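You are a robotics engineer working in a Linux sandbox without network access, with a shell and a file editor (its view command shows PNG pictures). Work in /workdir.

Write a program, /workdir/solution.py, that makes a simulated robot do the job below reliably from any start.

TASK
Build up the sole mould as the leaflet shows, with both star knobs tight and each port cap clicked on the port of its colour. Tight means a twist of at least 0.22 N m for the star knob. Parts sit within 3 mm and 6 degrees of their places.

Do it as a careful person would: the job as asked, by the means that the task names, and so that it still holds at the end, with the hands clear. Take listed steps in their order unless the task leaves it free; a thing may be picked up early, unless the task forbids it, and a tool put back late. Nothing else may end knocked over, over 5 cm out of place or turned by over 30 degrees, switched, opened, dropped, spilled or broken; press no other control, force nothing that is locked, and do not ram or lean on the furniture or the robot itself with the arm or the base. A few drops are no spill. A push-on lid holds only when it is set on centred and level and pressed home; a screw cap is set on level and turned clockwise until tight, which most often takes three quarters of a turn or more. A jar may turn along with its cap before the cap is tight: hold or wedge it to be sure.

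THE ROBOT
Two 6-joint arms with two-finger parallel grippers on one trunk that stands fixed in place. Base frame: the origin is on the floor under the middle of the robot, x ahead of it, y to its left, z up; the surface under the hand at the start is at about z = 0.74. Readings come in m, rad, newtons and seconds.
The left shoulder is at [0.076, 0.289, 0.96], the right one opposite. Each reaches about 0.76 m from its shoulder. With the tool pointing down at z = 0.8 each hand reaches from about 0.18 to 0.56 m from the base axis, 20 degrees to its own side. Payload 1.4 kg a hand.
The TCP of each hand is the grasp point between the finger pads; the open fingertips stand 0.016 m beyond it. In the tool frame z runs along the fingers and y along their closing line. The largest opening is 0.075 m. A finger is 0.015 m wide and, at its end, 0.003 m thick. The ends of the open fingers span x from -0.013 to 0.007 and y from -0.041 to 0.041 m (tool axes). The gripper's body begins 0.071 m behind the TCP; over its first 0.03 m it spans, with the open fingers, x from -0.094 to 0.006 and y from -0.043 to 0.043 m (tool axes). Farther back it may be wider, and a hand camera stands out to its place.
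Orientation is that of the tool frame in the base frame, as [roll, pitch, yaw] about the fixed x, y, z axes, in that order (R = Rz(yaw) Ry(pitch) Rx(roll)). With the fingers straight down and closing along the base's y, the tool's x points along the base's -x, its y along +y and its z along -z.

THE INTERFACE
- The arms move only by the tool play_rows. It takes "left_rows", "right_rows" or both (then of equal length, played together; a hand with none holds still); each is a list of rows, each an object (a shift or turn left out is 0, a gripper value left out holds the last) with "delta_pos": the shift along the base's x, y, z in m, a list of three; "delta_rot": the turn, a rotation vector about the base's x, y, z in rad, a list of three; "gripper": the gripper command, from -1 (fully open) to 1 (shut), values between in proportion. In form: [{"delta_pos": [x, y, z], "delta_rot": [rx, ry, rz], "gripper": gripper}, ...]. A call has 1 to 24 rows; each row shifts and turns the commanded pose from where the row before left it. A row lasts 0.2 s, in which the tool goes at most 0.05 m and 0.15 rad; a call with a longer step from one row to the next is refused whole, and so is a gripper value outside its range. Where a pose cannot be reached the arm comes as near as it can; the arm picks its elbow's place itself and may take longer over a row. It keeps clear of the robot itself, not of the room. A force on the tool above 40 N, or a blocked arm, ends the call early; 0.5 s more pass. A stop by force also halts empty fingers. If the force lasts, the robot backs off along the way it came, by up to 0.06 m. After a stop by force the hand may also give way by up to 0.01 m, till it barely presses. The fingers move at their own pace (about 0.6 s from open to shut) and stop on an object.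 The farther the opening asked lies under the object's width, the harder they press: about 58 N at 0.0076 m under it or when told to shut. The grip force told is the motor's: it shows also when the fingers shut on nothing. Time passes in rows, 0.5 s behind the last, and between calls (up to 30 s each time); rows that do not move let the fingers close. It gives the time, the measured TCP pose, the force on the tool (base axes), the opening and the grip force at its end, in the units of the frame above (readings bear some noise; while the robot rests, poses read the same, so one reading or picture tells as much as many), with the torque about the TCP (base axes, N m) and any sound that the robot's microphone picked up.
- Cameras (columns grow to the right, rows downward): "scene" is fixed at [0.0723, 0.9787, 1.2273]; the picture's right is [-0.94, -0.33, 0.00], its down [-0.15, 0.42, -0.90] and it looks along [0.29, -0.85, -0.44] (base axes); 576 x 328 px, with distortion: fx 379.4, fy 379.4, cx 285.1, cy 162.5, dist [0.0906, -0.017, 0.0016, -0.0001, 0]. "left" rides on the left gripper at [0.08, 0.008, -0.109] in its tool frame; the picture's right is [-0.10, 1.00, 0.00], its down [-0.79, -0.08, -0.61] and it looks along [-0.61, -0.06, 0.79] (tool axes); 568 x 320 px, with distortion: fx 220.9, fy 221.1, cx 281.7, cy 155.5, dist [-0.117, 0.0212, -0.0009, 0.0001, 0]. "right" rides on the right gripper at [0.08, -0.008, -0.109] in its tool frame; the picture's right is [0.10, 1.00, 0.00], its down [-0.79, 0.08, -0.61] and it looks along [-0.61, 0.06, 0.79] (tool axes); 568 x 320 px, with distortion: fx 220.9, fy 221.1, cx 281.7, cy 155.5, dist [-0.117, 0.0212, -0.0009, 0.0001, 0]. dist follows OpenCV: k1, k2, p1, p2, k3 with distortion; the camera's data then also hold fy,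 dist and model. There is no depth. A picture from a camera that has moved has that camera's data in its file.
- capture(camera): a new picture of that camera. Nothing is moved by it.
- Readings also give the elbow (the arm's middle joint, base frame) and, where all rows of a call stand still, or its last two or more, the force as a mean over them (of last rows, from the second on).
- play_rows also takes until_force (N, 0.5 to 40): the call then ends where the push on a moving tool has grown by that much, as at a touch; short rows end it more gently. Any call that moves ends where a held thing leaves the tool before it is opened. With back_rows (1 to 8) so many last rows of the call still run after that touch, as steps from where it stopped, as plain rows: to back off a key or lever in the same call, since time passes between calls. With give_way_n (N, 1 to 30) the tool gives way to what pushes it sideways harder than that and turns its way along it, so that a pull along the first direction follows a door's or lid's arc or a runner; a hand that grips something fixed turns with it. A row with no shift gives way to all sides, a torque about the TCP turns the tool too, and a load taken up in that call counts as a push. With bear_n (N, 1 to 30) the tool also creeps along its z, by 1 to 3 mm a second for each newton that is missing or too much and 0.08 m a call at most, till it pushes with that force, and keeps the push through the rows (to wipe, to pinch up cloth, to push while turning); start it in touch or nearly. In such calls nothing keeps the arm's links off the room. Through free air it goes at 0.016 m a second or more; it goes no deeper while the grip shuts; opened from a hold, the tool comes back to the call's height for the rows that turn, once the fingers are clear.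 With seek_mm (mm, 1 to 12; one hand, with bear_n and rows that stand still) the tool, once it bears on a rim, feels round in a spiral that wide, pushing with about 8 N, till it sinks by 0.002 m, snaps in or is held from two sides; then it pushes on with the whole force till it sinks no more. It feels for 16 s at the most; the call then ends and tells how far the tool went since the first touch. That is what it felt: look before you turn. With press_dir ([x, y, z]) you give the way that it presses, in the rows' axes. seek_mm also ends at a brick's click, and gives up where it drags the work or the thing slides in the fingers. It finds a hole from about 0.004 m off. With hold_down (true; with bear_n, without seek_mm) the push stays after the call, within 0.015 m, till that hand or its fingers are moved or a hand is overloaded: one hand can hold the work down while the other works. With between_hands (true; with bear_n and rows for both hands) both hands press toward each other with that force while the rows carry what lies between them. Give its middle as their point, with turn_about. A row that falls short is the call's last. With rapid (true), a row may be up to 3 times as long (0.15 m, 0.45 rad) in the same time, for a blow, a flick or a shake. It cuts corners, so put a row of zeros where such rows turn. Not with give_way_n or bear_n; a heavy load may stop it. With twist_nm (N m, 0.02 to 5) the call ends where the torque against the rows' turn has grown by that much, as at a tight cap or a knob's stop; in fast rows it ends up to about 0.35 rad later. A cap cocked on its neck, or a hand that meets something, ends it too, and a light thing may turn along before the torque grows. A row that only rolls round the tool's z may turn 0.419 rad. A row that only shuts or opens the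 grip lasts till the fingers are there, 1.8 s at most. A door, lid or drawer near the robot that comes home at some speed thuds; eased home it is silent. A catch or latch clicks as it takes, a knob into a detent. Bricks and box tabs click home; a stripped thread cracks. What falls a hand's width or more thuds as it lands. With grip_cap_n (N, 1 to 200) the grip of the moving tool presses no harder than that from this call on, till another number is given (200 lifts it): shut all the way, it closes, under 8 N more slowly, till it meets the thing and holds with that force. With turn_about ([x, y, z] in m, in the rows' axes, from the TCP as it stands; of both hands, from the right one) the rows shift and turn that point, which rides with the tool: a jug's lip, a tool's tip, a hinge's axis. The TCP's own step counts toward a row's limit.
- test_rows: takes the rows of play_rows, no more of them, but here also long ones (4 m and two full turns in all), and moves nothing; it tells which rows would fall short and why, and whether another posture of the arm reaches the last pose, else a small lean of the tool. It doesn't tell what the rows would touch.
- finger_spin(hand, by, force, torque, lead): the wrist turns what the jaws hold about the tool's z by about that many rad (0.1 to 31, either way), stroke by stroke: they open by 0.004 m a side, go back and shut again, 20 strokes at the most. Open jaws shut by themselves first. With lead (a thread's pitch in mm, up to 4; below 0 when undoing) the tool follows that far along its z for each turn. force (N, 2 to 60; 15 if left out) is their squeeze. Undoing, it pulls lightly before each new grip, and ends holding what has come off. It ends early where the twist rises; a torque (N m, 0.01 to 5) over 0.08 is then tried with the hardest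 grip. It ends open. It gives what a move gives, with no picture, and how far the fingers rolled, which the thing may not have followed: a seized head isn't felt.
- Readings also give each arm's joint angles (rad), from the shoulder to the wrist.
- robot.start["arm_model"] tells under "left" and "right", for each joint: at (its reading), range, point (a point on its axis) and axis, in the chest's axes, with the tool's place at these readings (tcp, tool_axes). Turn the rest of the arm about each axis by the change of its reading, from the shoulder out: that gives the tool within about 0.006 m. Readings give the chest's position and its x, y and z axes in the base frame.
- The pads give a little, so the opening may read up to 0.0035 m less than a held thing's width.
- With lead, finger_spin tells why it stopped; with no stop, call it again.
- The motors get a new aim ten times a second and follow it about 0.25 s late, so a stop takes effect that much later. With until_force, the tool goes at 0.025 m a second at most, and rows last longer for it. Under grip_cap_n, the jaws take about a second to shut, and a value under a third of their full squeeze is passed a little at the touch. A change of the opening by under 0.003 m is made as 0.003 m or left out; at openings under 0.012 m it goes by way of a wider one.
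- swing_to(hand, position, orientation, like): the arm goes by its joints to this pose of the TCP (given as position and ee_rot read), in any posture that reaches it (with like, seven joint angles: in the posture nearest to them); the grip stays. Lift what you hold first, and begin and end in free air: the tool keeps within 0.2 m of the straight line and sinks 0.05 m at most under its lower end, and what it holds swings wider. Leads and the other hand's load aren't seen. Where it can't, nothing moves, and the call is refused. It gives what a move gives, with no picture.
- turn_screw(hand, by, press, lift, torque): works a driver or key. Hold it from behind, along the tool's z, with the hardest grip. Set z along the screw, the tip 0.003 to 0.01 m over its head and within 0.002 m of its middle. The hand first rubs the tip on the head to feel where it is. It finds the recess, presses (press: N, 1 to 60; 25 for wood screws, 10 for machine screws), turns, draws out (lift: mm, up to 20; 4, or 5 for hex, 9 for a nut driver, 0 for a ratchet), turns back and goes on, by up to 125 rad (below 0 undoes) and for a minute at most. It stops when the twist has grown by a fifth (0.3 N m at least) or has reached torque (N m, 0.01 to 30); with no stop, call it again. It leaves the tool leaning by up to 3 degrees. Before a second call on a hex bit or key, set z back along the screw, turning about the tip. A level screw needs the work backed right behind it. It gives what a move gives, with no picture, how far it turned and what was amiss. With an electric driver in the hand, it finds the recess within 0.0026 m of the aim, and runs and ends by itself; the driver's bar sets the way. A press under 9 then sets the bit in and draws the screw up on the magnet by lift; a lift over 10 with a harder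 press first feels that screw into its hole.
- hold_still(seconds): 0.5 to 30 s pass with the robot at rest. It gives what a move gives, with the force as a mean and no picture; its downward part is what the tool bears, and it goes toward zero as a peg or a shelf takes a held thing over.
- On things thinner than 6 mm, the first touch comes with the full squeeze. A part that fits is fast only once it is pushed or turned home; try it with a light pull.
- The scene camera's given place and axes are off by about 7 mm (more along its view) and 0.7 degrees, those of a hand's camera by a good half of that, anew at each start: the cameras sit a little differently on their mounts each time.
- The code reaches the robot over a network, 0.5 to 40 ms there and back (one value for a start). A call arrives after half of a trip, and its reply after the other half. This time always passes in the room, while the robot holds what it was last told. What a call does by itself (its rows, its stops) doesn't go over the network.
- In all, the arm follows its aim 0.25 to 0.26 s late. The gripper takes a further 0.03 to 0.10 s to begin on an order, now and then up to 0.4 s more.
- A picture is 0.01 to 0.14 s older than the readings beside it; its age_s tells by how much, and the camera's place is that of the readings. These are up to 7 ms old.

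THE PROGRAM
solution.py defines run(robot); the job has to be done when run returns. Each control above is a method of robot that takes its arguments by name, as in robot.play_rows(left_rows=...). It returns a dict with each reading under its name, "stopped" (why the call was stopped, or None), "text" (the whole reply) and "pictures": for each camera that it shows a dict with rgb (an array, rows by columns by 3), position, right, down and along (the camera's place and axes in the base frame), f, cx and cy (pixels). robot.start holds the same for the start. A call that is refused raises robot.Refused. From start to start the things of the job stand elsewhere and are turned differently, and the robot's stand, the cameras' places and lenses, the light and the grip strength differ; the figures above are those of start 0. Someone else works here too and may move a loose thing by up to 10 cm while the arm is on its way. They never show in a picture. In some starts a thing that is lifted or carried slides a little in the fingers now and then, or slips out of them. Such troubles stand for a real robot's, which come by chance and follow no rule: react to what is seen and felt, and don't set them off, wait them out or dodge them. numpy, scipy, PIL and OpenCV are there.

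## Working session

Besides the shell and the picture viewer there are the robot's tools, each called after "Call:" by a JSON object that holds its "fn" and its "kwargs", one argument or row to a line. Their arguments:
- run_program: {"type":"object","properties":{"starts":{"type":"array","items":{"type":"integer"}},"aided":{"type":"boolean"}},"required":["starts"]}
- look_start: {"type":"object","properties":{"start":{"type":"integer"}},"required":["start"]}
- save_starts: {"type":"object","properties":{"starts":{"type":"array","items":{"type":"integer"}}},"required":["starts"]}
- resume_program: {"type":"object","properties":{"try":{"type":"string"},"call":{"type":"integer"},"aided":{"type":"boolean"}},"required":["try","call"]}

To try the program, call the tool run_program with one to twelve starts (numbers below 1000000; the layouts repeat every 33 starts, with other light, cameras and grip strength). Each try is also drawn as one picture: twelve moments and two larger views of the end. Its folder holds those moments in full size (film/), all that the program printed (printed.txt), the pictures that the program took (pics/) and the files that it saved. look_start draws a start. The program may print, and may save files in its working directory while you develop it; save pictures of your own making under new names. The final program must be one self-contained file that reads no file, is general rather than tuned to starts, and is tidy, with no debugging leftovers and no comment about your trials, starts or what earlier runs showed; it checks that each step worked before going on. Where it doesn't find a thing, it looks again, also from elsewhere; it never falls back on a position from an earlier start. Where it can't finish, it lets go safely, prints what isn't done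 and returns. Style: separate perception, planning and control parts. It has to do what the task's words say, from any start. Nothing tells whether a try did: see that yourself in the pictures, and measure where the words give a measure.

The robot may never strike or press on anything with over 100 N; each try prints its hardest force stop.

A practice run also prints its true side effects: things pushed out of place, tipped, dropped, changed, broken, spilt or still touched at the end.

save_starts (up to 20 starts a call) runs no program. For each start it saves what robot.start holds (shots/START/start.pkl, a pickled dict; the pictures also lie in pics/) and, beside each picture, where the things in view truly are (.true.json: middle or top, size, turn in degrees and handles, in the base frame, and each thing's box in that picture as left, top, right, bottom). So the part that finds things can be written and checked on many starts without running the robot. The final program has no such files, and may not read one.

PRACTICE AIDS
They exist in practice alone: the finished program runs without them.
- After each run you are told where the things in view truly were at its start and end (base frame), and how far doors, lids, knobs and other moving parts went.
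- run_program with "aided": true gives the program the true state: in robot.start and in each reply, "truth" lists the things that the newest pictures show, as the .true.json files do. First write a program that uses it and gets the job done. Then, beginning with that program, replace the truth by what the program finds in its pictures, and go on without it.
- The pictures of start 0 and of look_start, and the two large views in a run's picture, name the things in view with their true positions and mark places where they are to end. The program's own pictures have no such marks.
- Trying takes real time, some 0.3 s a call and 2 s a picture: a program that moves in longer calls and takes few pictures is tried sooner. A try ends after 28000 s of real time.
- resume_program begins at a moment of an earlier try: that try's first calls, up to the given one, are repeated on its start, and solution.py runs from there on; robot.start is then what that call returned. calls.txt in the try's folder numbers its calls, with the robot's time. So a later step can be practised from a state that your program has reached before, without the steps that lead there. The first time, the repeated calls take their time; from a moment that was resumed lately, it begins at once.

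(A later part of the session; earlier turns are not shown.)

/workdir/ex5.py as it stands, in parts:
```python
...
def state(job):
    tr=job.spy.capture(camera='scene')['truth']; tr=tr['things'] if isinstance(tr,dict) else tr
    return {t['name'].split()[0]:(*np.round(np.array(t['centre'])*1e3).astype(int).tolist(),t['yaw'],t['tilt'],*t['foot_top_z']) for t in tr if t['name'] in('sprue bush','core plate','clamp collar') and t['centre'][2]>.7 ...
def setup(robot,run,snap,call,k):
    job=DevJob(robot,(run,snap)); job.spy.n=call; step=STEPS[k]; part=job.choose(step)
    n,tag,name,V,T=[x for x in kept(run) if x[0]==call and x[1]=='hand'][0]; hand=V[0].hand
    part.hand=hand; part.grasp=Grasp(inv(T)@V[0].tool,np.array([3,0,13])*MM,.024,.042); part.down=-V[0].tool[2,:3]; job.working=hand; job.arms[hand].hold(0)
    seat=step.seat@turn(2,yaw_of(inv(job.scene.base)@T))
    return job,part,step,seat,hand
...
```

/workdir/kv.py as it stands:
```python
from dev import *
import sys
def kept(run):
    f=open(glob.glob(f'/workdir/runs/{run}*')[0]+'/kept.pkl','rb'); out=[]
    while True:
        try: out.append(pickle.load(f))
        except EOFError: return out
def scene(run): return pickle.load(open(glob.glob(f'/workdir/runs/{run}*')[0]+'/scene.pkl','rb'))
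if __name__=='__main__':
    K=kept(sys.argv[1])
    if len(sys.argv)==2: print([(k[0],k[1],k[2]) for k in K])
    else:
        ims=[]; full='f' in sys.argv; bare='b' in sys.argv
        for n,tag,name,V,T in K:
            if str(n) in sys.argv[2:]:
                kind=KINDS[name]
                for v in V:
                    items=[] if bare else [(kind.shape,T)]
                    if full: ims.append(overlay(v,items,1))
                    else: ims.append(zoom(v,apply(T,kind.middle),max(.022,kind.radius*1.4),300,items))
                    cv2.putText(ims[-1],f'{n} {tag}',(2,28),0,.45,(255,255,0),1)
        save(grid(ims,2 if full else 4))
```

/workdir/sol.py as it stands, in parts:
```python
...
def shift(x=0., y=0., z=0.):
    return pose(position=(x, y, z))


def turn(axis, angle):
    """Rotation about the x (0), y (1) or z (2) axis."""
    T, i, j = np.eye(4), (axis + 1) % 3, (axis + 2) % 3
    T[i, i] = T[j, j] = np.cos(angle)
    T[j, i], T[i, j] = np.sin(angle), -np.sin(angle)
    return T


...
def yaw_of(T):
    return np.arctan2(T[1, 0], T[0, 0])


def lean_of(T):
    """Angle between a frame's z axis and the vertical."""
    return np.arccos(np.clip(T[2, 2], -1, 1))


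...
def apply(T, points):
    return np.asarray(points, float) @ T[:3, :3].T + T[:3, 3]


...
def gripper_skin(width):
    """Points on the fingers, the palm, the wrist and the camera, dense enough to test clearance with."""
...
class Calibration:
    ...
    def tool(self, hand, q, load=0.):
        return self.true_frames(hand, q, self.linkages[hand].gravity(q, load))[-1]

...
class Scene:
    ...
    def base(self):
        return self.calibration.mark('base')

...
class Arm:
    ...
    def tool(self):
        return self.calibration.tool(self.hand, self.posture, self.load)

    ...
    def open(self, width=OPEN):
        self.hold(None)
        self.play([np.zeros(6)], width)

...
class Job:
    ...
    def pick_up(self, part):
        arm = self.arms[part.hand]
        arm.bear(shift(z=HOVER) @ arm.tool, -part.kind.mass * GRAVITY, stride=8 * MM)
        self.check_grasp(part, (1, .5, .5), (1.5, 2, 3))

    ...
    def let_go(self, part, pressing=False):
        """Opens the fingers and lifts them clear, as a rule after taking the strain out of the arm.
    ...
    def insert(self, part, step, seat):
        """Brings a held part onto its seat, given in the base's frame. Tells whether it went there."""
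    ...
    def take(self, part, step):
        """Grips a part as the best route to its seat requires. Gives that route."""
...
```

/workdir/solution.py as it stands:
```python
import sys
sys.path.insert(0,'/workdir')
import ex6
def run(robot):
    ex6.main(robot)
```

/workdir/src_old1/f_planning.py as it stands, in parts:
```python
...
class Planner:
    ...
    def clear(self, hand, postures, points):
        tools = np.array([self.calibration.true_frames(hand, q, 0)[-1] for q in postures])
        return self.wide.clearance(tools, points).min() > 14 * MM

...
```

Call:
{"fn": "resume_program", "kwargs": {
  "try": "runs/057_start105",
  "call": 883,
  "aided": true
}}

```text
start 105: the program ran to its end; ended at 1169 s after 131 calls; force stops 0; side effects: none; picture: runs/060_start105/film.png
truly, at the start (base frame, m): mould base middle [0.521, 0.215, 0.775], turned -152.0 degrees; outer side ring middle [0.387, 0.482, 0.76], turned -74.0 degrees; inner side ring middle [0.481, 0.507, 0.76], turned -87.0 degrees; core plate middle [0.588, 0.513, 0.774], turned -87.0 degrees; heel insert middle [0.352, 0.009, 0.754], turned 67.0 degrees; waist insert middle [0.382, -0.11, 0.754], turned -125.0 degrees; toe insert middle [0.373, -0.2, 0.754], turned 166.0 degrees; vent plug middle [0.471, 0.038, 0.747], turned -40.0 degrees; guide pin middle [0.615, 0.0, 0.777], turned -90.0 degrees; guide pin middle [0.615, -0.042, 0.777], turned -90.0 degrees; guide pin middle [0.615, -0.084, 0.777], turned -90.0 degrees; guide pin middle [0.615, -0.126, 0.777], turned -90.0 degrees; sprue bush middle [0.574, -0.193, 0.76], turned 91.0 degrees; clamp collar middle [0.485, -0.048, 0.752], turned -90.0 degrees; clamp collar middle [0.466, -0.171, 0.752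], turned -87.0 degrees; star knob middle [0.528, 0.003, 0.76], turned -125.0 degrees
truly, at the end (base frame, m): mould base middle [0.521, 0.215, 0.775], turned -152.0 degrees; outer side ring middle [0.508, 0.238, 0.774], turned -152.0 degrees; inner side ring middle [0.535, 0.19, 0.774], turned -152.0 degrees; core plate middle [0.521, 0.215, 0.8], turned -152.0 degrees; guide pin middle [0.571, 0.289, 0.775], turned -131.0 degrees; guide pin middle [0.611, 0.215, 0.775], turned -96.0 degrees; guide pin middle [0.431, 0.214, 0.775], turned -29.0 degrees; guide pin middle [0.47, 0.14, 0.775], turned -51.0 degrees; sprue bush middle [0.445, 0.23, 0.805], turned -46.0 degrees; clamp collar middle [0.62, 0.268, 0.798], turned -12.0 degrees; clamp collar middle [0.465, -0.171, 0.752], turned -87.0 degrees; star knob middle [0.527, 0.003, 0.76], turned -125.0 degrees; star knob middle [0.424, -0.029, 0.76], turned 21.0 degrees; red port cap middle [0.754, -0.137, 0.749], turned 21.0 degrees; blue port cap middle [0.519, -0.151, 0.757], turned 173.0 degrees; mould leaflet middle [0.815, 0.166, 0.873], turned -93.0 degrees
0 True 0.6 0.6 2.0 1.3 (798, -23.0, 0, 0.794, 0.802) (797, 169.0, 0) (521, 215)
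1 True 1.4 0.8 5.3 4.9 (798, -21.0, 1, 0.794, 0.803) (797, 169.0, 0) (521, 215)
2 True 1.2 0.8 1.8 3.4 (798, -21.0, 0, 0.794, 0.802) (797, 169.0, 0) (521, 215)
3 True 0.6 1.8 2.6 2.5 (798, -12.0, 0, 0.794, 0.802) (805, -46.0, 180) (521, 215)
POP
```

```bash
cd /workdir && cat runs/060_start105/log.txt | cut -c1-170 | tail -75; cat t6.txt | cut -c1-250
```

```text
[886]   in hand 1  0.97 p0.07 e0.0 [-0.  -0.  -0.   0.1 -0.1 -0.1] base [-0.4  0.4  0.1]
[886]       true-est (tool axes) [ 0.9  0.6 -0.2] tilt 0 est 0.2
[889]   in hand 1  0.94 p0.01 e0.0 [-0.   0.   0.  -0.   0.2  0. ] base [-0.2  0.1 -0. ]
[889]       true-est (tool axes) [ 1.7  0.  -0.6] tilt 0 est 0.3
[893]   over seat [ 1.   0.   3.7  0.  -0.   0.1]
[894]     lower 0 N [ 0.5 -0.3 13.9 -0.1 -0.2 -0.1] 0.3
[895]     lower 0 N [ 0.4  0.4  9.9 -0.1 -0.3 -0.3] -0.2
[896]     lower 0 N [ 0.6 -0.2  5.4 -0.1 -0.3 -0.3] -0.2
[897]     lower 0 N [ 0.7 -0.5  0.9 -0.1 -0.3 -0.3] -0.4
[898]     lower 0 N [ 0.7 -0.4  0.1 -0.1 -0.3 -0.3] -0.6
[899]     lower 2 N [ 0.7 -0.4 -0.2  0.  -0.3 -0.2] -2.5
[901]   fitted True -0.2
[906] collar left tight False cost 9.1 tilt 22 touch [-2.  0. 13.]
[910]   before 0.86 paint 0.95 [ 0.2 -0.4  0.   0.  -0.   0. ]
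[913]   at grasp [ 0.3 -0.4  0.7  0.2 -0.2 -0.2]
[914]   width 0.0227 0.024
[917]   in hand 1  0.72 p0.95 e0.0 [-0.7  0.1 -0.1  0.2  0.6  0.3] base [0.1 0.1 0.5]
[917]       true-est (tool axes) [-0.7  0.1  0.2] tilt 1 est 0.6
[920]   in hand 1  0.69 p0.95 e0.0 [-0.2  0.1 -0.2 -0.   0.4 -0. ] base [-0.  -0.3  0.2]
[920]       true-est (tool axes) [-1.   0.5 -0.2] tilt 0 est 0.8
[923]   in hand 1  0.72 p0.95 e0.0 [ 0.1 -0.  -0.   0.   0.1  0. ] base [-0.3 -1.1 -0.1]
[923]       true-est (tool axes) [-1.  -1.  -0.7] tilt 1 est 0.7
[927]   over seat [-0.2 -0.5  0.8  0.   0.1  0.1]
[928]     lower 0 N [ 0.1 -0.2 12.5  0.  -0.1  0.2] 0.1
[929]     lower 0 N [ 0.1 -0.7  7.9  0.   0.   0.1] -0.7
[930]     lower 0 N [ 0.1  0.1  4.4 -0.  -0.1  0.2] -0.5
[931]     lower 0 N [ 0.6 -0.4  1.6  0.  -0.1  0.2] -1.2
[932]     lower 0 N [ 0.3 -0.2  0.5 -0.  -0.2  0.1] -0.5
[933]     lower 0 N [ 0.3 -0.3  0.4 -0.  -0.2  0.1] -0.5
[934]     lower 2 N [ 0.2  0.2  0.1 -0.1 -0.   0. ] -3.4
[935]     lower 4 N [ 0.1  0.4 -1.2  0.1  0.1 -0.1] -6.3
[936]     lower 4 N [-0.   0.3 -1.4  0.1  0.1 -0. ] -5.9
[938]   fitted True -1.4
[943] collar left tight False cost 9.2 tilt 22 touch [-2.  0. 13.]
[946]   before 0.95 paint 0.95 [ 0.4  0.2  0.   0.  -0.   0. ]
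[949]   at grasp [ 0.2  0.1  1.   0.2 -0.1 -0. ]
[950]   width 0.0227 0.024
[954]   in hand 1  0.59 p0.95 e0.0 [0.3 0.  0.  0.  0.7 0.1] base [-0.1  0.   0.2]
[954]       true-est (tool axes) [-0.8 -0.2  0.5] tilt 2 est 0.8
[958]   in hand 1  0.50 p0.95 e0.0 [-0.   0.  -0.  -0.   0.2 -0. ] base [-0.  -0.5 -0.1]
[958]       true-est (tool axes) [-0.9  0.1 -0.2] tilt 2 est 0.4
[961]   in hand 1  0.59 p0.95 e0.0 [ 0.  -0.1  0.  -0.   0.  -0.1] base [-0.1 -0.2 -0.3]
[961]       true-est (tool axes) [-1.2  0.4  0.1] tilt 2 est 0.4
[965]   over seat [ 0.3 -0.8  2.   0.   0.2 -0.2]
[966]     lower 0 N [ 0.3 -0.1 14.6 -0.1  0.  -0.2] -3.1
[967]     lower 0 N [-0.6 -1.1  8.9 -0.1  0.3 -0.2] -2.1
[968]     lower 0 N [ 0.4  0.1  5.3 -0.1  0.  -0.2] -2.8
[969]     lower 0 N [ 0.4  0.   1.9 -0.1  0.  -0.2] -2.6
[970]     lower 0 N [ 0.4 -0.   1.  -0.2  0.1 -0.2] -3.3
[971]     lower 2 N [ 0.2 -0.9 -0.1 -0.   0.1 -0.2] -4.1
[972]     lower 2 N [ 0.3 -0.6  0.3 -0.1  0.  -0.2] -4.2
[973]     lower 4 N [-0.2 -0.1 -1.1  0.1  0.  -0. ] -5.2
[974]     lower 4 N [-0.2  0.8 -1.   0.1  0.   0.1] -5.2
[976]   fitted True -1.0
[981] collar left tight False cost 9.2 tilt 22 touch [-2.  0. 13.]
[984]   before 0.91 paint 0.95 [ 0.2  0.   0.   0.  -0.   0. ]
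[989]   at grasp [-0.2 -0.1  0.4  0.1  0.6 -0.4]
[990]   width 0.0227 0.024
[993]   in hand 1  0.62 p0.95 e0.0 [ 1.  -0.1  0.1 -0.   0.6 -0.1] base [ 0.2 -0.1  0.1]
[993]       true-est (tool axes) [-0.5  0.1 -0. ] tilt 1 est 1.0
[997]   in hand 1  0.59 p0.95 e0.0 [-0.   0.   0.  -0.   0.2 -0. ] base [0.1 0.1 0.1]
[997]       true-est (tool axes) [-0.4  0.3  0.1] tilt 1 est 0.2
[1000]   in hand 1  0.62 p0.95 e0.0 [-0.  -0.1  0.  -0.   0.1 -0.1] base [-0.2 -0.3 -0.3]
[1000]       true-est (tool axes) [-0.9  0.5 -0. ] tilt 1 est 0.5
[1002]   over seat [ 0.1  0.   3.4  0.1 -0.1 -0.1]
[1003]     lower 0 N [ 0.4 -0.7 13.6  0.1 -0.2 -0.1] -0.0
[1004]     lower 0 N [-0.2 -0.5  7.7  0.1 -0.1 -0.1] 0.0
[1005]     lower 0 N [-0.  -0.3  0.9  0.1 -0.  -0. ] 0.1
[1006]     lower 0 N [ 0.7 -0.5  0.4 -0.  -0.1  0. ] -1.2
[1007]     lower 2 N [ 0.2  0.4 -0.3 -0.3 -0.3  0.2] -1.8
[1009]   fitted True -0.3
057_start101 ['| l 0.8 d13 t-0 -> SEAT t0', '| r 4.3 d13 t0 -> [350. -40.] t0 | l 0.7 d13 t0 -> SEAT t0']
057_start102 ['| l 0.7 d13 t-0 -> SEAT t0', '| l 1.5 d13 t-0 -> SEAT t0']
057_start103 ['| l 0.7 d13 t-0 -> SEAT t0', '| l 0.7 d13 t-0 -> SEAT t0']
057_start104 ['| l 1.5 d13 t22 -> SEAT t0', '| r 7.1 d13 t29 -> [350. -30.] t30 | l 0.7 d13 t0 -> SEAT t0']
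057_start105 ['| l 9.6 d13 t30 -> SEAT t30', '| r 4.3 d13 t0 -> [370.   0.] t0 | l 0.7 d13 t0 -> SEAT t0']
057_start106 ['| l 0.7 d13 t-0 -> SEAT t0', '| r 1.2 d13 t-8 -> SEAT t-7']
057_start107 ['| r 1.3 d13 t0 -> SEAT t0', '| l 3.3 d13 t-7 -> SEAT t-7']
057_start108 ['| l 0.7 d13 t-0 -> SEAT t0', '| l 0.7 d13 t-0 -> SEAT t0']
057_start109 ['| l 1.4 d13 t-0 -> SEAT t0', '| r 1.4 d13 t0 -> SEAT t0']
057_start110 ['| l 0.7 d13 t-0 -> SEAT t0', '| l 1.5 d13 t-8 -> SEAT t-7']
057_start111 ['| l 1.3 d13 t-7 -> SEAT t-7', '| r 4.3 d13 t-0 -> [350.   0.] t0 | l 0.7 d13 t0 -> SEAT t0']
057_start112 ['| r 4.3 d13 t0 -> [340. -10.] t0 | l 0.7 d13 t0 -> SEAT t0', '| l 0.7 d13 t-0 -> SEAT t0']
054_start99 ['| r 4.1 d13 t15 -> SEAT t15', '| l 1.2 d13 t-0 -> SEAT t0']
054_start100 ['| r 4.3 d13 t0 -> [380.   0.] t0 | l 0.7 d13 t0 -> SEAT t0', '| l 0.7 d13 t0 -> SEAT t0']
054_start117 ['| r 0.7 d13 t0 -> SEAT t0', '| l 4.4 d13 t-15 -> SEAT t-15']
054_start123 ['| r 4.3 d13 t-0 -> [350.   0.] t0 | l 0.7 d13 t0 -> SEAT t0', '| l 0.7 d13 t-0 -> SEAT t0']
054_start124 ['| r 4.3 d13 t-0 -> [410. -20.] t0 | l 0.7 d13 t0 -> SEAT t0', '| r 3.7 d13 t-15 -> SEAT t-15']
```

```bash
cd /workdir && tail -42 runs/060_start105/texts.txt | cut -c1-330; ls runs/060_start105/ runs/060_start105/film
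```

```text
967 play_rows [('left_rows', 2)] None F[-9.4, -0.7, 0.8] M[-0.04, -0.02, -0.05] w0.0227 q[-0.126, 1.114, 0.0, 0.876, 1.014, 1.199, 1.974] | 
968 play_rows [('left_rows', 2)] None F[0.4, 0.5, 0.1] M[-0.06, 0.02, -0.02] w0.0227 q[-0.127, 1.119, 0.0, 0.88, 1.002, 1.199, 1.974] | 
969 play_rows [('left_rows', 2)] None F[-1.1, -0.4, 0.5] M[-0.03, 0.03, 0.0] w0.0227 q[-0.127, 1.124, 0.0, 0.883, 0.993, 1.199, 1.974] | 
970 play_rows [('left_rows', 1)] None F[-0.7, -0.1, 1.4] M[0.01, 0.01, 0.05] w0.0227 q[-0.127, 1.126, 0.0, 0.883, 0.991, 1.199, 1.974] | 
971 play_rows [('left_rows', 5)] None F[-9.1, -0.2, 2.2] M[-0.07, -0.1, -0.03] w0.0227 q[-0.126, 1.124, 0.0, 0.89, 0.986, 1.201, 1.974] | 
972 play_rows [('left_rows', 1)] None F[-2.2, -0.6, 2.3] M[-0.05, -0.03, -0.01] w0.0227 q[-0.127, 1.124, 0.0, 0.89, 0.986, 1.199, 1.974] | 
973 play_rows [('left_rows', 6)] None F[-6.1, -0.7, 4.9] M[-0.05, -0.01, 0.04] w0.0227 q[-0.127, 1.121, 0.0, 0.901, 0.977, 1.203, 1.977] | 
974 play_rows [('left_rows', 1)] None F[-5.9, -0.5, 4.4] M[-0.04, -0.01, 0.04] w0.0227 q[-0.129, 1.121, 0.0, 0.901, 0.977, 1.203, 1.977] | 
975 play_rows [('left_rows', 24)] None F[-5.1, 1.7, 1.5] M[0.0, -0.04, -0.02] w0.0227 q[-0.126, 1.115, 0.0, 0.911, 0.967, 1.194, 1.979] | 
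976 play_rows [('left_rows', 3)] None F[-1.1, 0.0, 2.4] M[0.03, -0.04, 0.0] w0.0227 q[-0.127, 1.121, 0.0, 0.897, 0.979, 1.197, 1.976] | 
977 play_rows [('left_rows', 1)] None F[-1.2, -0.3, 1.5] M[-0.03, 0.01, 0.0] w0.0277 q[-0.127, 1.121, 0.0, 0.897, 0.984, 1.201, 1.976] | 
978 play_rows [('left_rows', 6)] None F[-3.5, -0.1, -0.3] M[0.03, -0.02, -0.03] w0.0277 q[-0.126, 1.121, 0.0, 0.895, 0.988, 1.201, 1.976] | 
979 play_rows [('left_rows', 1)] None F[-2.3, -0.2, -0.4] M[-0.02, -0.03, 0.04] w0.0377 q[-0.127, 1.121, 0.0, 0.888, 0.997, 1.201, 1.976] | 
980 play_rows [('left_rows', 4)] None F[10.9, 2.1, -0.1] M[0.03, 0.04, -0.03] w0.0377 q[-0.126, 1.091, 0.0, 0.796, 1.122, 1.201, 1.976] | 
982 play_rows [('left_rows', 1)] None F[2.2, 0.4, -0.8] M[0.03, 0.02, 0.02] w0.0417 q[-0.129, 1.07, 0.0, 0.841, 1.08, 1.19, 1.977] | 
983 play_rows [('left_rows', 1)] None F[2.9, 0.4, -0.4] M[0.04, -0.02, 0.04] w0.0417 q[-0.129, 1.07, 0.0, 0.841, 1.08, 1.19, 1.977] | 
985 play_rows [('left_rows', 2)] None F[8.7, 1.6, -0.1] M[-0.01, 0.06, -0.05] w0.0417 q[-0.129, 1.075, 0.0, 0.901, 0.997, 1.19, 1.977] | 
986 play_rows [('left_rows', 4)] None F[2.1, -0.4, 1.2] M[-0.04, 0.04, 0.02] w0.0417 q[-0.133, 1.112, 0.0, 0.906, 0.979, 1.187, 1.976] | 
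987 play_rows [('left_rows', 1)] None F[-8.0, -1.5, 0.8] M[0.02, -0.04, 0.01] w0.0417 q[-0.131, 1.114, 0.0, 0.911, 0.97, 1.187, 1.976] | 
988 play_rows [('left_rows', 1)] None F[-3.6, -1.6, 0.0] M[-0.02, -0.03, -0.01] w0.0417 q[-0.134, 1.117, 0.0, 0.906, 0.97, 1.187, 1.974] | 
989 play_rows [('left_rows', 1)] None F[4.2, 0.7, 0.2] M[0.03, 0.01, -0.02] w0.0417 q[-0.131, 1.096, 0.0, 0.949, 0.932, 1.189, 1.983] | 
990 play_rows [('left_rows', 1), ('grip_cap_n', 60)] None F[-1.1, -0.5, -0.3] M[-0.02, 0.02, 0.0] w0.0227 q[-0.133, 1.1, 0.0, 0.941, 0.942, 1.189, 1.981] | 
991 play_rows [('left_rows', 5)] None F[-0.5, -0.3, -1.2] M[-0.02, 0.01, 0.01] w0.0227 q[-0.133, 1.07, 0.0, 0.866, 1.061, 1.192, 1.981] | 
992 play_rows [('left_rows', 1)] None F[0.2, 1.0, -1.8] M[0.01, 0.0, 0.0] w0.0227 q[-0.131, 1.07, 0.0, 0.866, 1.061, 1.192, 1.981] | 
994 play_rows [('left_rows', 1)] None F[9.9, 2.1, -0.2] M[0.1, 0.07, 0.07] w0.0227 q[-0.133, 1.052, 0.0, 0.867, 1.059, 1.199, 1.981] | 
995 play_rows [('left_rows', 1)] None F[0.8, -0.5, -0.2] M[0.05, 0.0, 0.03] w0.0227 q[-0.131, 1.054, 0.0, 0.867, 1.059, 1.199, 1.981] | 
996 play_rows [('left_rows', 1)] None F[0.7, 0.2, -0.7] M[-0.03, 0.05, -0.01] w0.0227 q[-0.131, 1.054, 0.0, 0.867, 1.059, 1.199, 1.981] | 
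998 play_rows [('left_rows', 4)] None F[-2.8, -0.4, 0.2] M[-0.04, 0.02, 0.01] w0.0227 q[-0.129, 1.056, 0.0, 0.904, 1.012, 1.201, 1.981] | 
999 play_rows [('left_rows', 1)] None F[-1.8, 0.1, -0.7] M[0.0, 0.01, 0.03] w0.0227 q[-0.129, 1.056, 0.0, 0.904, 1.012, 1.199, 1.981] | 
1001 play_rows [('left_rows', 1)] None F[2.9, 1.4, 1.0] M[-0.05, 0.05, 0.03] w0.0227 q[-0.127, 1.07, 0.0, 0.913, 0.997, 1.206, 1.981] | 
1002 play_rows [('left_rows', 1)] None F[2.4, 1.2, 0.8] M[-0.02, 0.04, -0.01] w0.0227 q[-0.126, 1.07, 0.0, 0.918, 0.993, 1.206, 1.983] | 
1003 play_rows [('left_rows', 3)] None F[3.0, 0.1, 0.2] M[-0.03, 0.02, -0.03] w0.0227 q[-0.126, 1.075, 0.0, 0.932, 0.97, 1.206, 1.983] | 
1004 play_rows [('left_rows', 2)] None F[0.0, 0.0, 0.8] M[-0.02, 0.03, -0.01] w0.0227 q[-0.126, 1.08, 0.0, 0.944, 0.955, 1.206, 1.983] | 
1005 play_rows [('left_rows', 2)] None F[-6.3, -0.6, 0.5] M[-0.01, -0.03, -0.02] w0.0227 q[-0.126, 1.091, 0.0, 0.951, 0.939, 1.206, 1.983] | 
1006 play_rows [('left_rows', 2)] None F[-5.2, -0.6, 0.8] M[0.03, -0.06, 0.02] w0.0227 q[-0.126, 1.094, 0.0, 0.948, 0.937, 1.204, 1.983] | 
1007 play_rows [('left_rows', 5)] None F[-8.9, -1.3, 3.7] M[0.02, 0.0, 0.03] w0.0227 q[-0.129, 1.091, 0.0, 0.962, 0.925, 1.197, 1.986] | 
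1008 play_rows [('left_rows', 24)] None F[-5.1, 2.1, 3.0] M[-0.03, 0.02, 0.04] w0.0227 q[-0.126, 1.093, 0.0, 0.958, 0.929, 1.194, 1.99] | 
1009 play_rows [('left_rows', 3)] None F[-9.8, -0.9, 2.4] M[-0.03, -0.04, 0.0] w0.0227 q[-0.126, 1.096, 0.0, 0.951, 0.935, 1.199, 1.99] | 
1010 play_rows [('left_rows', 1)] None F[1.7, 0.1, 0.3] M[0.01, -0.04, -0.04] w0.0277 q[-0.129, 1.091, 0.0, 0.958, 0.925, 1.197, 1.99] | 
1011 play_rows [('left_rows', 6)] None F[-3.2, -0.2, 1.2] M[0.02, -0.02, 0.03] w0.0277 q[-0.127, 1.093, 0.0, 0.951, 0.937, 1.196, 1.993] | 
1012 play_rows [('left_rows', 1)] None F[0.6, -0.3, 0.0] M[0.02, -0.04, -0.06] w0.0377 q[-0.127, 1.091, 0.0, 0.956, 0.929, 1.192, 1.993] | 
1013 play_rows [('left_rows', 4)] None F[-1.5, 0.5, -2.0] M[0.0, -0.04, -0.01] w0.0377 q[-0.126, 1.056, 0.0, 0.883, 1.047, 1.192, 1.995] | 
runs/060_start105/:
calls.txt
film
film.png
kept.pkl
log.txt
pics
printed.txt
solution.py
texts.txt

runs/060_start105/film:
00_1030s.png
01_1030s.png
02_1055s.png
03_1055s.png
04_1096s.png
05_1096s.png
06_1135s.png
07_1135s.png
08_1169s.png
09_1169s.png
10_1169s.png
11_1169s.png
```

```bash
cd /workdir; grep -ln "def rub" src_old*/g_control.py; grep -ln "pressing" src_old*/h_job.py; ls -la --time-style=full-iso -d src_old* | cut -c30-; cat t6.txt | tail -7
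```

```text
src_old10/g_control.py
src_old7/g_control.py
src_old8/g_control.py
src_old9/g_control.py
src_old10/h_job.py
src_old4/h_job.py
src_old5/h_job.py
src_old6/h_job.py
src_old7/h_job.py
src_old8/h_job.py
src_old9/h_job.py
 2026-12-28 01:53:32.759877285 +0000 src_old1
 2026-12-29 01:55:00.247231292 +0000 src_old10
 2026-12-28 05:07:08.885684529 +0000 src_old2
 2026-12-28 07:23:45.645119174 +0000 src_old3
 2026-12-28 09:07:25.725016449 +0000 src_old4
 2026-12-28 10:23:16.770025268 +0000 src_old5
 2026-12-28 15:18:17.337972271 +0000 src_old6
 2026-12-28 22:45:29.604172760 +0000 src_old7
 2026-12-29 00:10:21.462314458 +0000 src_old8
 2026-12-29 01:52:30.603350398 +0000 src_old9
057_start112 ['| r 4.3 d13 t0 -> [340. -10.] t0 | l 0.7 d13 t0 -> SEAT t0', '| l 0.7 d13 t-0 -> SEAT t0']
054_start99 ['| r 4.1 d13 t15 -> SEAT t15', '| l 1.2 d13 t-0 -> SEAT t0']
054_start100 ['| r 4.3 d13 t0 -> [380.   0.] t0 | l 0.7 d13 t0 -> SEAT t0', '| l 0.7 d13 t0 -> SEAT t0']
054_start117 ['| r 0.7 d13 t0 -> SEAT t0', '| l 4.4 d13 t-15 -> SEAT t-15']
054_start123 ['| r 4.3 d13 t-0 -> [350.   0.] t0 | l 0.7 d13 t0 -> SEAT t0', '| l 0.7 d13 t-0 -> SEAT t0']
054_start124 ['| r 4.3 d13 t-0 -> [410. -20.] t0 | l 0.7 d13 t0 -> SEAT t0', '| r 3.7 d13 t-15 -> SEAT t-15']
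054_start125 ['| l 3.2 d13 t-7 -> SEAT t-7', '| r 4.3 d13 t0 -> [350.   0.] t0 | l 0.7 d13 t0 -> SEAT t0']
```

```bash
cd /workdir && for f in ex1.py ex2.py ex3.py ex4.py; do echo "== $f"; cut -c1-220 $f; done; for d in runs/04[5-9]_* runs/05[0-6]_*; do echo "== $d $(tail -1 $d/solution.py | cut -c1-100)"; head -c 500 $d/printed.txt; done 2>/dev/null | grep -v "^left 0" | cut -c1-200 | head -120
```

```text
== ex1.py
from devrun import *
def state(r,tag):
    tr=r.capture(camera='scene')['truth']; tr=tr['things'] if isinstance(tr,dict) else tr
    out=[]
    for t in tr:
        if t['name'] in('sprue bush','core plate','star knob','clamp collar','mould base'): out.append(f"{t['name'].split()[-1]} {np.round(np.array(t['centre'])*1e3,1).tolist()} t{t['tilt']} y{t['yaw']}")
    print(tag,'; '.join(out))
def curve(robot,hand='left',steps=60,da=.05,limit=.8):
    sc=pickle.load(open('/workdir/runs/036_start47/snap949.pkl','rb'))['scene']
    spy=Spy(robot); spy.note=lambda *a:None
    arm=Arm(spy,hand,sc.calibration); state(spy,'start')
    T0=arm.tool; c=apply(sc.base,(-.113,0,0)); y0=yaw_of(T0)
    for k in range(1,steps):
        T=shift(*c)@turn(2,-k*da)@shift(*-c)@T0
        arm.sweep([T,T,T],1.)
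        m=arm.reply[hand+'_moment'][2]; ex=arm.exerts(c)[5]
        if k>30 or k%10==0: print(k,round(k*da/DEG),'turned',round(((y0-yaw_of(arm.tool)+1)%(2*np.pi)-1)/DEG,1),'M',m,'ex',round(ex,2))
        if abs(m)>.1 or k%10==0: state(spy,'   ')
        if abs(m)>limit: break
    state(spy,'end')
def brief(r,tag):
    tr=r.capture(camera='scene')['truth']; tr=tr['things'] if isinstance(tr,dict) else tr
    print(tag,'; '.join(f"{t['name'].split()[-1]} {int(round(t['centre'][2]*1e3))} t{t['tilt']} y{t['yaw']:.0f}"+(f" {t['centre'][:2]}" if 'bush' in t['name'] else '') for t in tr if t['name'] in('sprue bush','core plate
def job47(robot,h1=.95,h2=2.4):
    job=DevJob(robot,('036_start47',1247)); sc=job.scene
    for p in sc.parts:
        if p.name=='sprue': p.seat=STEPS[11].seat
    kn=sorted([p for p in sc.parts if p.name=='knob'],key=lambda p:p.seat[0,3])
    kn[0].seat=shift(z=h1*MM)@STEPS[14].seat; kn[1].seat=shift(z=h2*MM)@STEPS[15].seat
    arm=job.arms['left']; arm.open(.052); arm.line(shift(z=HOVER)@arm.tool,10*MM); job.working='left'
    return job,kn
== ex2.py
from devrun import *
from ex1 import brief
def job84(robot,n=1139):
    job=DevJob(robot,('044_start84',1178)); job.spy.n=n; sc=job.scene
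    for p in sc.parts:
        if p.name=='sprue': p.seat=STEPS[11].seat
    kn=sorted([p for p in sc.parts if p.name=='knob'],key=lambda p:p.seat[0,3]); job.working='left'
    return job,kn
def fine(job,x,da=.04,steps=45,limit=.5,rows=3,every=1):
    arm=job.arms['left']; T0=arm.tool; c=apply(job.scene.base,(x,0,0)); y0=yaw_of(T0)
    for k in range(1,steps):
        T=shift(*c)@turn(2,-k*da)@shift(*-c)@T0
        arm.sweep([T]*rows,1.)
        m=arm.reply['left_moment'][2]; ex=arm.exerts(c)[5]; heard=arm.reply['text'].partition('heard:')[2][:20]
        tag=f"{k*da/DEG:.0f} {((y0-yaw_of(arm.tool)+1)%(2*np.pi)-1)/DEG:.1f} M{m} ex{ex:.2f} {heard}"
        if k%every==0 and k*da>.5 or heard: brief(job.spy,tag)
        if abs(ex)>limit or heard: break
def sprue(job):
    tr=job.spy.capture(camera='scene')['truth']; tr=tr['things'] if isinstance(tr,dict) else tr
    b=[t for t in tr if t['name']=='sprue bush']
    return b and (round(b[0]['centre'][2]*1e3),b[0]['yaw'])
def cycles(job,x,rates,torque=.5,back=True):
    arm=job.arms['left']; T0=arm.tool; c=apply(job.scene.base,(x,0,0)); out=[]
    P=lambda a: shift(*c)@turn(2,-a)@shift(*-c)@T0
    for da in rates:
        a=0
        while a<3:
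            turned,tight=arm.twist([P(a+k*da) for k in range(1,25) if a+k*da<3.1],torque); a+=24*da
            heard=arm.reply['text'].partition('heard:')[2][:8]
            if tight or heard: break
        a=(yaw_of(T0)-yaw_of(arm.tool)+.5)%(2*np.pi)-.5; s=sprue(job)
        out.append(f'{da}:{a/DEG:.0f} {s}{heard}')
        if not s or s[0]!=797: break
        arm.bear(arm.tool); arm.sweep([P(b) for b in np.linspace(a,0,14)[1:]]+[P(0)]*2,1.); s2=sprue(job)
        if s2!=s: out.append(f'back{s2}')
        if not s2 or s2[0]!=797: break
    print(' | '.join(out))
def where(job):
    tr=job.spy.capture(camera='scene')['truth']; tr=tr['things'] if isinstance(tr,dict) else tr
    b=[t for t in tr if t['name']=='sprue bush']
    return b and (*np.round(np.array(b[0]['centre'])*1e3).tolist(),b[0]['yaw'])
def shuttle(job,x,plans):
    arm=job.arms['left']; T0=arm.tool; c=apply(job.scene.base,(x,0,0)); s0=where(job)
    P=lambda a: shift(*c)@turn(2,-a*DEG)@shift(*-c)@T0
    now=0
    for lo,hi,da,n in plans:
        arm.sweep([P(b) for b in np.linspace(now,lo,14)[1:]],1.); now=lo; ms=[]
        for i in range(n):
            k=int(np.ceil((hi-lo)/da))
            arm.sweep([P(b) for b in np.linspace(lo,hi,k+1)[1:]],1.); ms.append(arm.reply['left_moment'][2]); a=(yaw_of(T0)-yaw_of(arm.tool)+.5)%(2*np.pi)-.5
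            arm.sweep([P(b) for b in np.linspace(hi,lo,k+1)[1:]],1.)
            if i%4==3:
                s=where(job)
                if s!=s0:
                    print((lo,hi,da),'changed by',i,s0,s); s0=s
                    if not s or abs(s[0]-376)+abs(s[1]-152)+abs(s[2]-797)>2: return
        print((lo,hi,da),'ok',n,'M',np.round(np.mean(ms),2),round(a/DEG))
def many(job,x,plans):
    arm=job.arms['left']; T0=arm.tool; c=apply(job.scene.base,(x,0,0)); s0=where(job)
    P=lambda a: shift(*c)@turn(2,-a)@shift(*-c)@T0
    for da,torque,n in plans:
        angles=[]
        for i in range(n):
            turned,tight=arm.twist([P(k*da) for k in range(1,25) if k*da<3.1],torque)
            a=(yaw_of(T0)-yaw_of(arm.tool)+.5)%(2*np.pi)-.5; angles.append(a/DEG); heard=arm.reply['text'].partition('heard:')[2][:8]
            arm.bear(arm.tool); arm.sweep([P(b) for b in np.linspace(a,0,12)[1:]]+[P(0)],1.); heard2=arm.reply['text'].partition('heard:')[2][:8]
            if i%4==3 or heard or heard2:
                s=where(job)
                if not s or np.abs(np.subtract(s,s0)).max()>2: return print((da,torque),'EVENT by',i,s0,s,heard,'/',heard2,np.round(angles[-4:]))
        print((da,torque),'ok',n,np.round(np.mean(angles)))
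== ex3.py
from devrun import *
def collar(job,hand):
    tr=job.spy.capture(camera=hand)['truth']; tr=tr['things'] if isinstance(tr,dict) else tr
    c=apply(job.scene.base,(-.113,0,.036))
    b=[t for t in tr if t['name']=='clamp collar' and norm(t['centre']-c)<.02]
    return '?' if not b else 'L' if b[0]['tilt']>0 or b[0]['foot_top_z'][1]>.8025 else '.'
def trials(robot,snap,hand,variants,n=12):
    job=DevJob(robot,snap); arm=job.arms[hand]; T0=arm.tool; c=apply(job.scene.base,(-.113,0,.036)); rng=np.random.default_rng(0)
    for name,f in variants.items():
        out=''
        for i in range(n):
            a=rng.uniform(0,6.3); T=shift(*(np.cos(a)*MM,np.sin(a)*MM,0))@T0
            arm.line(shift(z=5*MM)@arm.tool); arm.settle(shift(z=5*MM)@T,.4*MM,2)
            arm.lower(T,c,lambda h:0 if h<0 else 4)
            f(arm,T,c); arm.line(shift(z=3*MM)@T0); out+=collar(job,hand)
            arm.settle(T0,.7*MM); arm.close()
        print(name,out)
def v0(arm,T,c): arm.bear(arm.tool); arm.open(.038)
def v1(arm,T,c): arm.rub(T,c); arm.bear(arm.tool); arm.open(.038)
def v2(arm,T,c): arm.rub(T,c); arm.open(.038)
def v3(arm,T,c):
    arm.wind([arm.wound(shift(z=-2*MM)@T,2*way+(0,0,-4),c) for way in (*arm.STIRS,np.zeros(3))]); arm.open(.038)
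== ex4.py
from devrun import *
def state(job,hand='right'):
    tr=job.spy.capture(camera=hand)['truth']; tr=tr['things'] if isinstance(tr,dict) else tr
    return [(t['name'][:5],*np.round(np.array(t['centre'])*1e3).astype(int).tolist(),round(t['yaw']),t['tilt']) for t in tr if t['name'] in('sprue bush','clamp collar','core plate')]
== runs/045_start86     for k in ('right_joint angles','right_position','right_ee_rot','right_wrist_force','right_moment
right_joint angles [0.918, 1.122, 0.0, 0.686, 1.11, 1.777, 0.756]
right_position [0.3872, 0.1198, 0.8314]
right_ee_rot [3.134, 0.302, -3.004]
right_wrist_force [-5.6, -10.5, 2.0]
right_moment [1.12, 0.05, 0.11]
== runs/046_start84     job,kn=job84(robot); brief(job.spy,'start'); fine(job,.113)
start plate 800 t0 y86; bush 797 t0 y-136 [0.376, 0.152]; collar 798 t0 y-29; collar 798 t0 y-135; knob 815 t0 y-153
30 29.5 M0.08 ex0.09  plate 800 t0 y86; bush 797 t0 y-136 [0.376, 0.152]; collar 798 t0 y-29; collar 798 t0 y-135; knob 815 t0 y178
32 31.2 M-0.02 ex-0.14  plate 800 t0 y86; bush 797 t0 y-136 [0.376, 0.152]; collar 798 t0 y-29; collar 798 t0 y-135; knob 815 t0 y176
34 34.0 M0.03 ex0.05  plate 800 t0 y86; bush 797 t0 y-136 [0.376, 0.152]; collar 798 t0 y-29; collar 798 t0 y-135; kn== runs/047_start84     job,kn=job84(robot); cycles(job,.113,[.135]*25)
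0.135:83 (797, -136.0) | 0.135:81 (797, -136.0) | 0.135:81 (797, -136.0) | 0.135:82 (797, -136.0) | 0.135:81 (797, -136.0) | 0.135:81 (797, -136.0) | 0.135:81 (797, -136.0) | 0.135:81 (797, -128.0) | 
(62, 82, 7.7) ok 60 M 0.49 79
(0, 35, 7.7) ok 40 M 0.07 34
(30, 58, 7.7) changed by 27 (376.0, 152.0, 797.0, -136.0) (377.0, 152.0, 797.0, -136.0)
(30, 58, 7.7) changed by 55 (377.0, 152.0, 797.0, -136.0) (377.0, 152.0, 797.0, -135.0)
(30, 58, 7.7) ok 60 M 0.18 57
== runs/049_start84     job,kn=job84(robot); many(job,.113,[(.134,.28,80),(.134,.5,80)])
(0.134, 0.28) EVENT by 11 (376.0, 152.0, 797.0, -136.0) (370.0, 137.0, 806.0, 179.0)  /  [68. 68. 68. 69.]
== runs/050_start84     job,kn=job84(robot); shuttle(job,.113,[(52,70,7.7,48),(36,70,7.7,48),(0,70,7.7,48)])
(52, 70, 7.7) changed by 3 (376.0, 152.0, 797.0, -136.0) (366.0, 155.0, 797.0, -104.0)
== runs/051_start87     trials(robot,('044_start87',845),'left',dict(norub=v0,now=v1,pressed=v2,hard=v3),16)
norub LL.LLLL.LL.LL.L.
now ..LL............
pressed ................
hard ................
== runs/052_start84         back(); many(job,.113,plans)
(0.134, 0.5) ok 24 72.0
(0.125, 0.3) ok 16 61.0
back 9.798213852274927
(0.134, 0.5) ok 24 75.0
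(0.125, 0.3) ok 16 64.0
== runs/053_start86     full(robot,('044_start86',902),2)
== runs/054_start100 def run(robot): full(robot)
== runs/054_start117 def run(robot): full(robot)
== runs/054_start123 def run(robot): full(robot)
== runs/054_start124 def run(robot): full(robot)
== runs/054_start125 def run(robot): full(robot)
STOP Lost('the knob is not to be seen')
left 4
== runs/054_start126 def run(robot): full(robot)
== runs/054_start127 def run(robot): full(robot)
== runs/054_start128 def run(robot): full(robot)
== runs/054_start129 def run(robot): full(robot)
== runs/054_start130 def run(robot): full(robot)
== runs/054_start131 def run(robot): full(robot)
== runs/054_start99 def run(robot): full(robot)
STOP Lost('the red cap is not to be seen')
left 2
== runs/055_start125     print(state(job)); arm.open(.038); print(state(job)); arm.withdraw(.04); print(state(job)); arm.
[('core ', 436, 218, 800, -165, 0), ('sprue', 388, 205, 797, 94, 0), ('clamp', 546, 248, 798, -76, 0), ('clamp', 328, 188, 798, 140, 0)]
[('core ', 436, 217, 800, -165, 0), ('sprue', 385, 202, 802, 100, 23), ('clamp', 545, 247, 799, -83, 6), ('clamp', 327, 188, 799, 132, 7)]
[('core ', 436, 218, 800, -165, 0), ('sprue', 429, 120, 752, 161, 2), ('clamp', 546, 247, 798, -82, 0), ('clamp', 327, 188, 798, 132, 0)]
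[('core ', 436, 218, 800, -165, 0), ('sprue', 429, 120, 751, 158, 0), ('clamp', 546, 2== runs/056_start125     arm.withdraw(.04); st('up')
wait [('sprue', 388, 205, 797, 94, 0), ('clamp', 546, 248, 798, -76, 0), ('clamp', 328, 188, 798, 140, 0)] [0. 0. 0.] [-1.1, -1.0, 3.3]
0.026 [('sprue', 388, 205, 797, 94, 0), ('clamp', 546, 248, 798, -76, 0), ('clamp', 328, 188, 798, 140, 0)] [-0.   0.3  0.1] [-0.5, -1.5, 2.1]
.. [('sprue', 388, 205, 797, 94, 0), ('clamp', 546, 248, 798, -76, 0), ('clamp', 328, 188, 798, 140, 0)] [-0.   0.3  0.1] [-0.4, -1.5, 2.3]
0.03 [('sprue', 388, 205, 797, 94, 0), ('clamp', 546, 248, 798, -76, 0), ('clamp'
```

```bash
cd /workdir; cat t6.txt | tail -6; cat > t7.py <<'E'
from rt import *
for d in sorted(glob.glob('runs/05[47]_*'))+['runs/059_start105','runs/060_start105']:
    run=d[5:]; out=[]; last=-99
    L=open(d+'/log.txt').read().split('\n')
    for n,tag,name,V,T in kept(run):
        if tag=='hand' and name=='collar':
            G=inv(T)@V[0].tool
            if lean_of(T)>2.5: G=turn(0,np.pi)@shift(z=-.008)@G
            c=apply(G,gripper_skin(.024))[:,2].min()*1e3
            if n-last>8: out.append([])
            out[-1]=f'{c:.1f}/t{np.arccos(-V[0].tool[2,2])/DEG:.0f}'; last=n
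    z=[]
    for i,l in enumerate(L):
        if ' collar ' in l and 'tight' in l:
            z+=[m.split('[')[2].split()[2] for m in L[i:i+4] if 'at grasp' in m]
    print(run,*out,'| miss z',*z)
E
python t7.py
```

```text
054_start100 ['| r 4.3 d13 t0 -> [380.   0.] t0 | l 0.7 d13 t0 -> SEAT t0', '| l 0.7 d13 t0 -> SEAT t0']
054_start117 ['| r 0.7 d13 t0 -> SEAT t0', '| l 4.4 d13 t-15 -> SEAT t-15']
054_start123 ['| r 4.3 d13 t-0 -> [350.   0.] t0 | l 0.7 d13 t0 -> SEAT t0', '| l 0.7 d13 t-0 -> SEAT t0']
054_start124 ['| r 4.3 d13 t-0 -> [410. -20.] t0 | l 0.7 d13 t0 -> SEAT t0', '| r 3.7 d13 t-15 -> SEAT t-15']
054_start125 ['| l 3.2 d13 t-7 -> SEAT t-7', '| r 4.3 d13 t0 -> [350.   0.] t0 | l 0.7 d13 t0 -> SEAT t0']
054_start126 ['| r 4.3 d13 t0 -> [350.   0.] t0 | l 0.7 d13 t0 -> SEAT t0', '| r 1.3 d13 t-7 -> SEAT t-7']
054_start100 2.9/t0 1.6/t0 1.8/t1 | miss z 0.2 1.6 1.2
054_start117 3.0/t1 1.9/t21 | miss z 0.3 0.4
054_start123 2.3/t31 2.8/t0 | miss z -0.3 0.4
054_start124 1.1/t0 2.9/t1 1.0/t15 | miss z 2.4 0.1 0.9
054_start125 2.5/t15 2.6/t30 2.6/t30 | miss z -0.4 0.
054_start126 1.9/t30 2.9/t9 | miss z -0.5 -0.8
054_start127 2.6/t8 1.9/t1 2.6/t1 2.5/t1 2.4/t1 2.4/t1 2.3/t1 2.2/t1 2.2/t1 2.2/t1 2.1/t1 2.1/t1 2.0/t1 3.2/t1 3.1/t1 3.0/t1 2.8/t2 | miss z 0.4 0.7 0. -0.5
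054_start128 2.9/t1 3.3/t13 | miss z 0.3 -0.5
054_start129 1.6/t30 2.2/t15 2.0/t15 | miss z -0.2 -0.3
054_start130 0.9/t31 3.4/t23 3.5/t23 3.6/t23 1.2/t22 2.9/t0 2.9/t1 | miss z 0.2 -0.5 0.6
054_start131 4.0/t1 3.2/t1 | miss z -1. -0.5
054_start99 2.2/t15 2.2/t9 | miss z 0.1 -0.1
057_start101 2.3/t8 3.0/t1 4.0/t1 | miss z -0.1 0.2 -0.7
057_start102 4.3/t0 3.0/t8 | miss z -0.9 -0.6
057_start103 2.9/t1 1.9/t1 1.9/t1 | miss z 0.3 0.9
057_start104 2.9/t6 1.3/t32 1.3/t32 1.3/t31 1.4/t31 1.4/t31 1.4/t31 1.4/t31 | miss z 0.7 1.
057_start105 1.0/t31 3.8/t1 1.6/t1 | miss z -0.3 -0.8 2.
057_start106 2.0/t0 2.9/t7 2.9/t7 | miss z 1. -0.4
057_start107 2.6/t8 2.0/t16 | miss z 0.4 0.3
057_start108 2.3/t2 2.3/t1 | miss z 0.5 1.3
057_start109 3.1/t1 3.0/t8 3.0/t8 | miss z 0.5 -0.4
057_start110 2.6/t2 1.9/t8 | miss z 1.3 0.6
057_start111 2.5/t8 2.5/t8 1.6/t1 2.8/t1 | miss z 0.1 1.8 0.3
057_start112 2.8/t1 2.2/t0 1.9/t1 | miss z 0.4 1. 0.9
059_start105 1.0/t30 1.0/t30 1.1/t32 3.2/t30 2.7/t31 1.0/t31 2.0/t31 0.6/t32 0.6/t32 0.6/t32 | miss z
060_start105 1.0/t30 1.8/t22 1.6/t22 1.8/t22 | miss z 0.7 1. 0.4
```

```bash
cd /workdir && cat > ex6.py <<'E'
from ex5 import *
def main(robot,trials=24):
    job,part,step,seat,hand=setup(robot,'057_start105',855,883,12); arm=job.arms[hand]; tips=[]; watch=[False]
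    def tip(): return round((apply(inv(job.scene.base)@arm.tool,gripper_skin(round(arm.width,3)))[:,2].min()-.032)*1e3,1)
    play=arm.play; last=[None]; 
    def g(steps,opening=None,**k):
        r=play(steps,opening,**k)
        if tip()<4 and watch[0]:
            s=state(job); key=s.get('sprue'),s['core'][:4]
            tips.append(f"{'o' if opening else len(steps)}:{tip()}")
            if key!=last[0]: tips.append(str(key)); last[0]=key
        return r
    arm.play=g
    for k in range(trials):
        tips.clear(); watch[0]=True; ok=job.insert(part,step,seat); G=part.grasp.tool
        job.let_go(part,True); watch[0]=False; s=state(job)
        print(k,ok,f'c{apply(G,gripper_skin(.024))[:,2].min()*1e3:.1f} y{yaw_of(inv(job.scene.base)@arm.tool)/DEG:.0f}',*tips,s.get('clamp',[0]*3)[4:])
        if s.get('sprue',(0,0,0))[2]>798.5 or 'sprue' not in s: print('POP'); return
        part.lay(job.scene.base@step.seat); route=job.take(part,step); job.pick_up(part)
        at,T=route.put(part.hand,part.grasp); seat=step.seat@inv(route.seat)@T; assert at and part.hand==hand
E
```

```text
(no output)
```

Call:
{"fn": "resume_program", "kwargs": {
  "try": "runs/057_start105",
  "call": 883,
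  "aided": true
}}

```text
start 105: the program ran to its end; ended at 1252 s after 252 calls; force stops 0; side effects: none; picture: runs/061_start105/film.png
truly, at the start (base frame, m): mould base middle [0.521, 0.215, 0.775], turned -152.0 degrees; outer side ring middle [0.387, 0.482, 0.76], turned -74.0 degrees; inner side ring middle [0.481, 0.507, 0.76], turned -87.0 degrees; core plate middle [0.588, 0.513, 0.774], turned -87.0 degrees; heel insert middle [0.352, 0.009, 0.754], turned 67.0 degrees; waist insert middle [0.382, -0.11, 0.754], turned -125.0 degrees; toe insert middle [0.373, -0.2, 0.754], turned 166.0 degrees; vent plug middle [0.471, 0.038, 0.747], turned -40.0 degrees; guide pin middle [0.615, 0.0, 0.777], turned -90.0 degrees; guide pin middle [0.615, -0.042, 0.777], turned -90.0 degrees; guide pin middle [0.615, -0.084, 0.777], turned -90.0 degrees; guide pin middle [0.615, -0.126, 0.777], turned -90.0 degrees; sprue bush middle [0.574, -0.193, 0.76], turned 91.0 degrees; clamp collar middle [0.485, -0.048, 0.752], turned -90.0 degrees; clamp collar middle [0.466, -0.171, 0.752], turned -87.0 degrees; star knob middle [0.528, 0.003, 0.76], turned -125.0 degrees
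truly, at the end (base frame, m): mould base middle [0.52, 0.215, 0.775], turned -152.0 degrees; outer side ring middle [0.507, 0.24, 0.774], turned -152.0 degrees; inner side ring middle [0.534, 0.191, 0.774], turned -152.0 degrees; core plate middle [0.521, 0.215, 0.8], turned -152.0 degrees; guide pin middle [0.571, 0.29, 0.775], turned -117.0 degrees; guide pin middle [0.611, 0.216, 0.775], turned -95.0 degrees; guide pin middle [0.43, 0.214, 0.775], turned -29.0 degrees; guide pin middle [0.47, 0.14, 0.775], turned -50.0 degrees; sprue bush middle [0.464, 0.213, 0.806], turned -80.0 degrees; clamp collar middle [0.621, 0.268, 0.798], turned -22.0 degrees; clamp collar middle [0.465, -0.171, 0.752], turned -87.0 degrees; star knob middle [0.527, 0.003, 0.76], turned -125.0 degrees; star knob middle [0.424, -0.029, 0.76], turned 21.0 degrees; red port cap middle [0.754, -0.137, 0.749], turned 21.0 degrees; blue port cap middle [0.519, -0.151, 0.757], turned 173.0 degrees; mould leaflet middle [0.815, 0.166, 0.873], turned -93.0 degrees
0 True c1.0 y-30 1:3.0 ((477, 192, 797, 169.0, 0, 0.786, 0.808), (521, 215, 800, -152.0)) 1:3.2 5:1.1 1:1.0 6:0.4 27:0.7 o:0.5 7:2.5 o:3.0 (0, 0.794, 0.802)
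1 True c2.1 y90 1:3.0 1:3.1 5:1.4 1:1.5 27:1.7 o:1.2 ((477, 192, 797, 169.0, 0, 0.786, 0.808), (520, 215, 800, -152.0)) (1, 0.794, 0.803)
2 True c3.0 y90 5:2.5 1:2.3 27:2.1 o:1.0 o:3.9 (0, 0.794, 0.802)
3 True c1.8 y90 5:2.0 1:2.1 6:0.6 1:0.9 27:2.2 o:2.5 (0, 0.794, 0.802)
4 True c2.7 y90 2:1.5 1:1.6 27:1.1 o:1.2 6:3.7 (0, 0.794, 0.802)
5 True c2.0 y90 1:2.7 ((464, 213, 806, -79.0, 90, 0.792, 0.821), (521, 215, 800, -152.0)) 1:2.6 5:1.7 27:1.6 o:0.9 ((464, 213, 806, -80.0, 90, 0.792, 0.82), (521, 215, 800, -152.0)) (0, 0.794, 0.802)
POP
```

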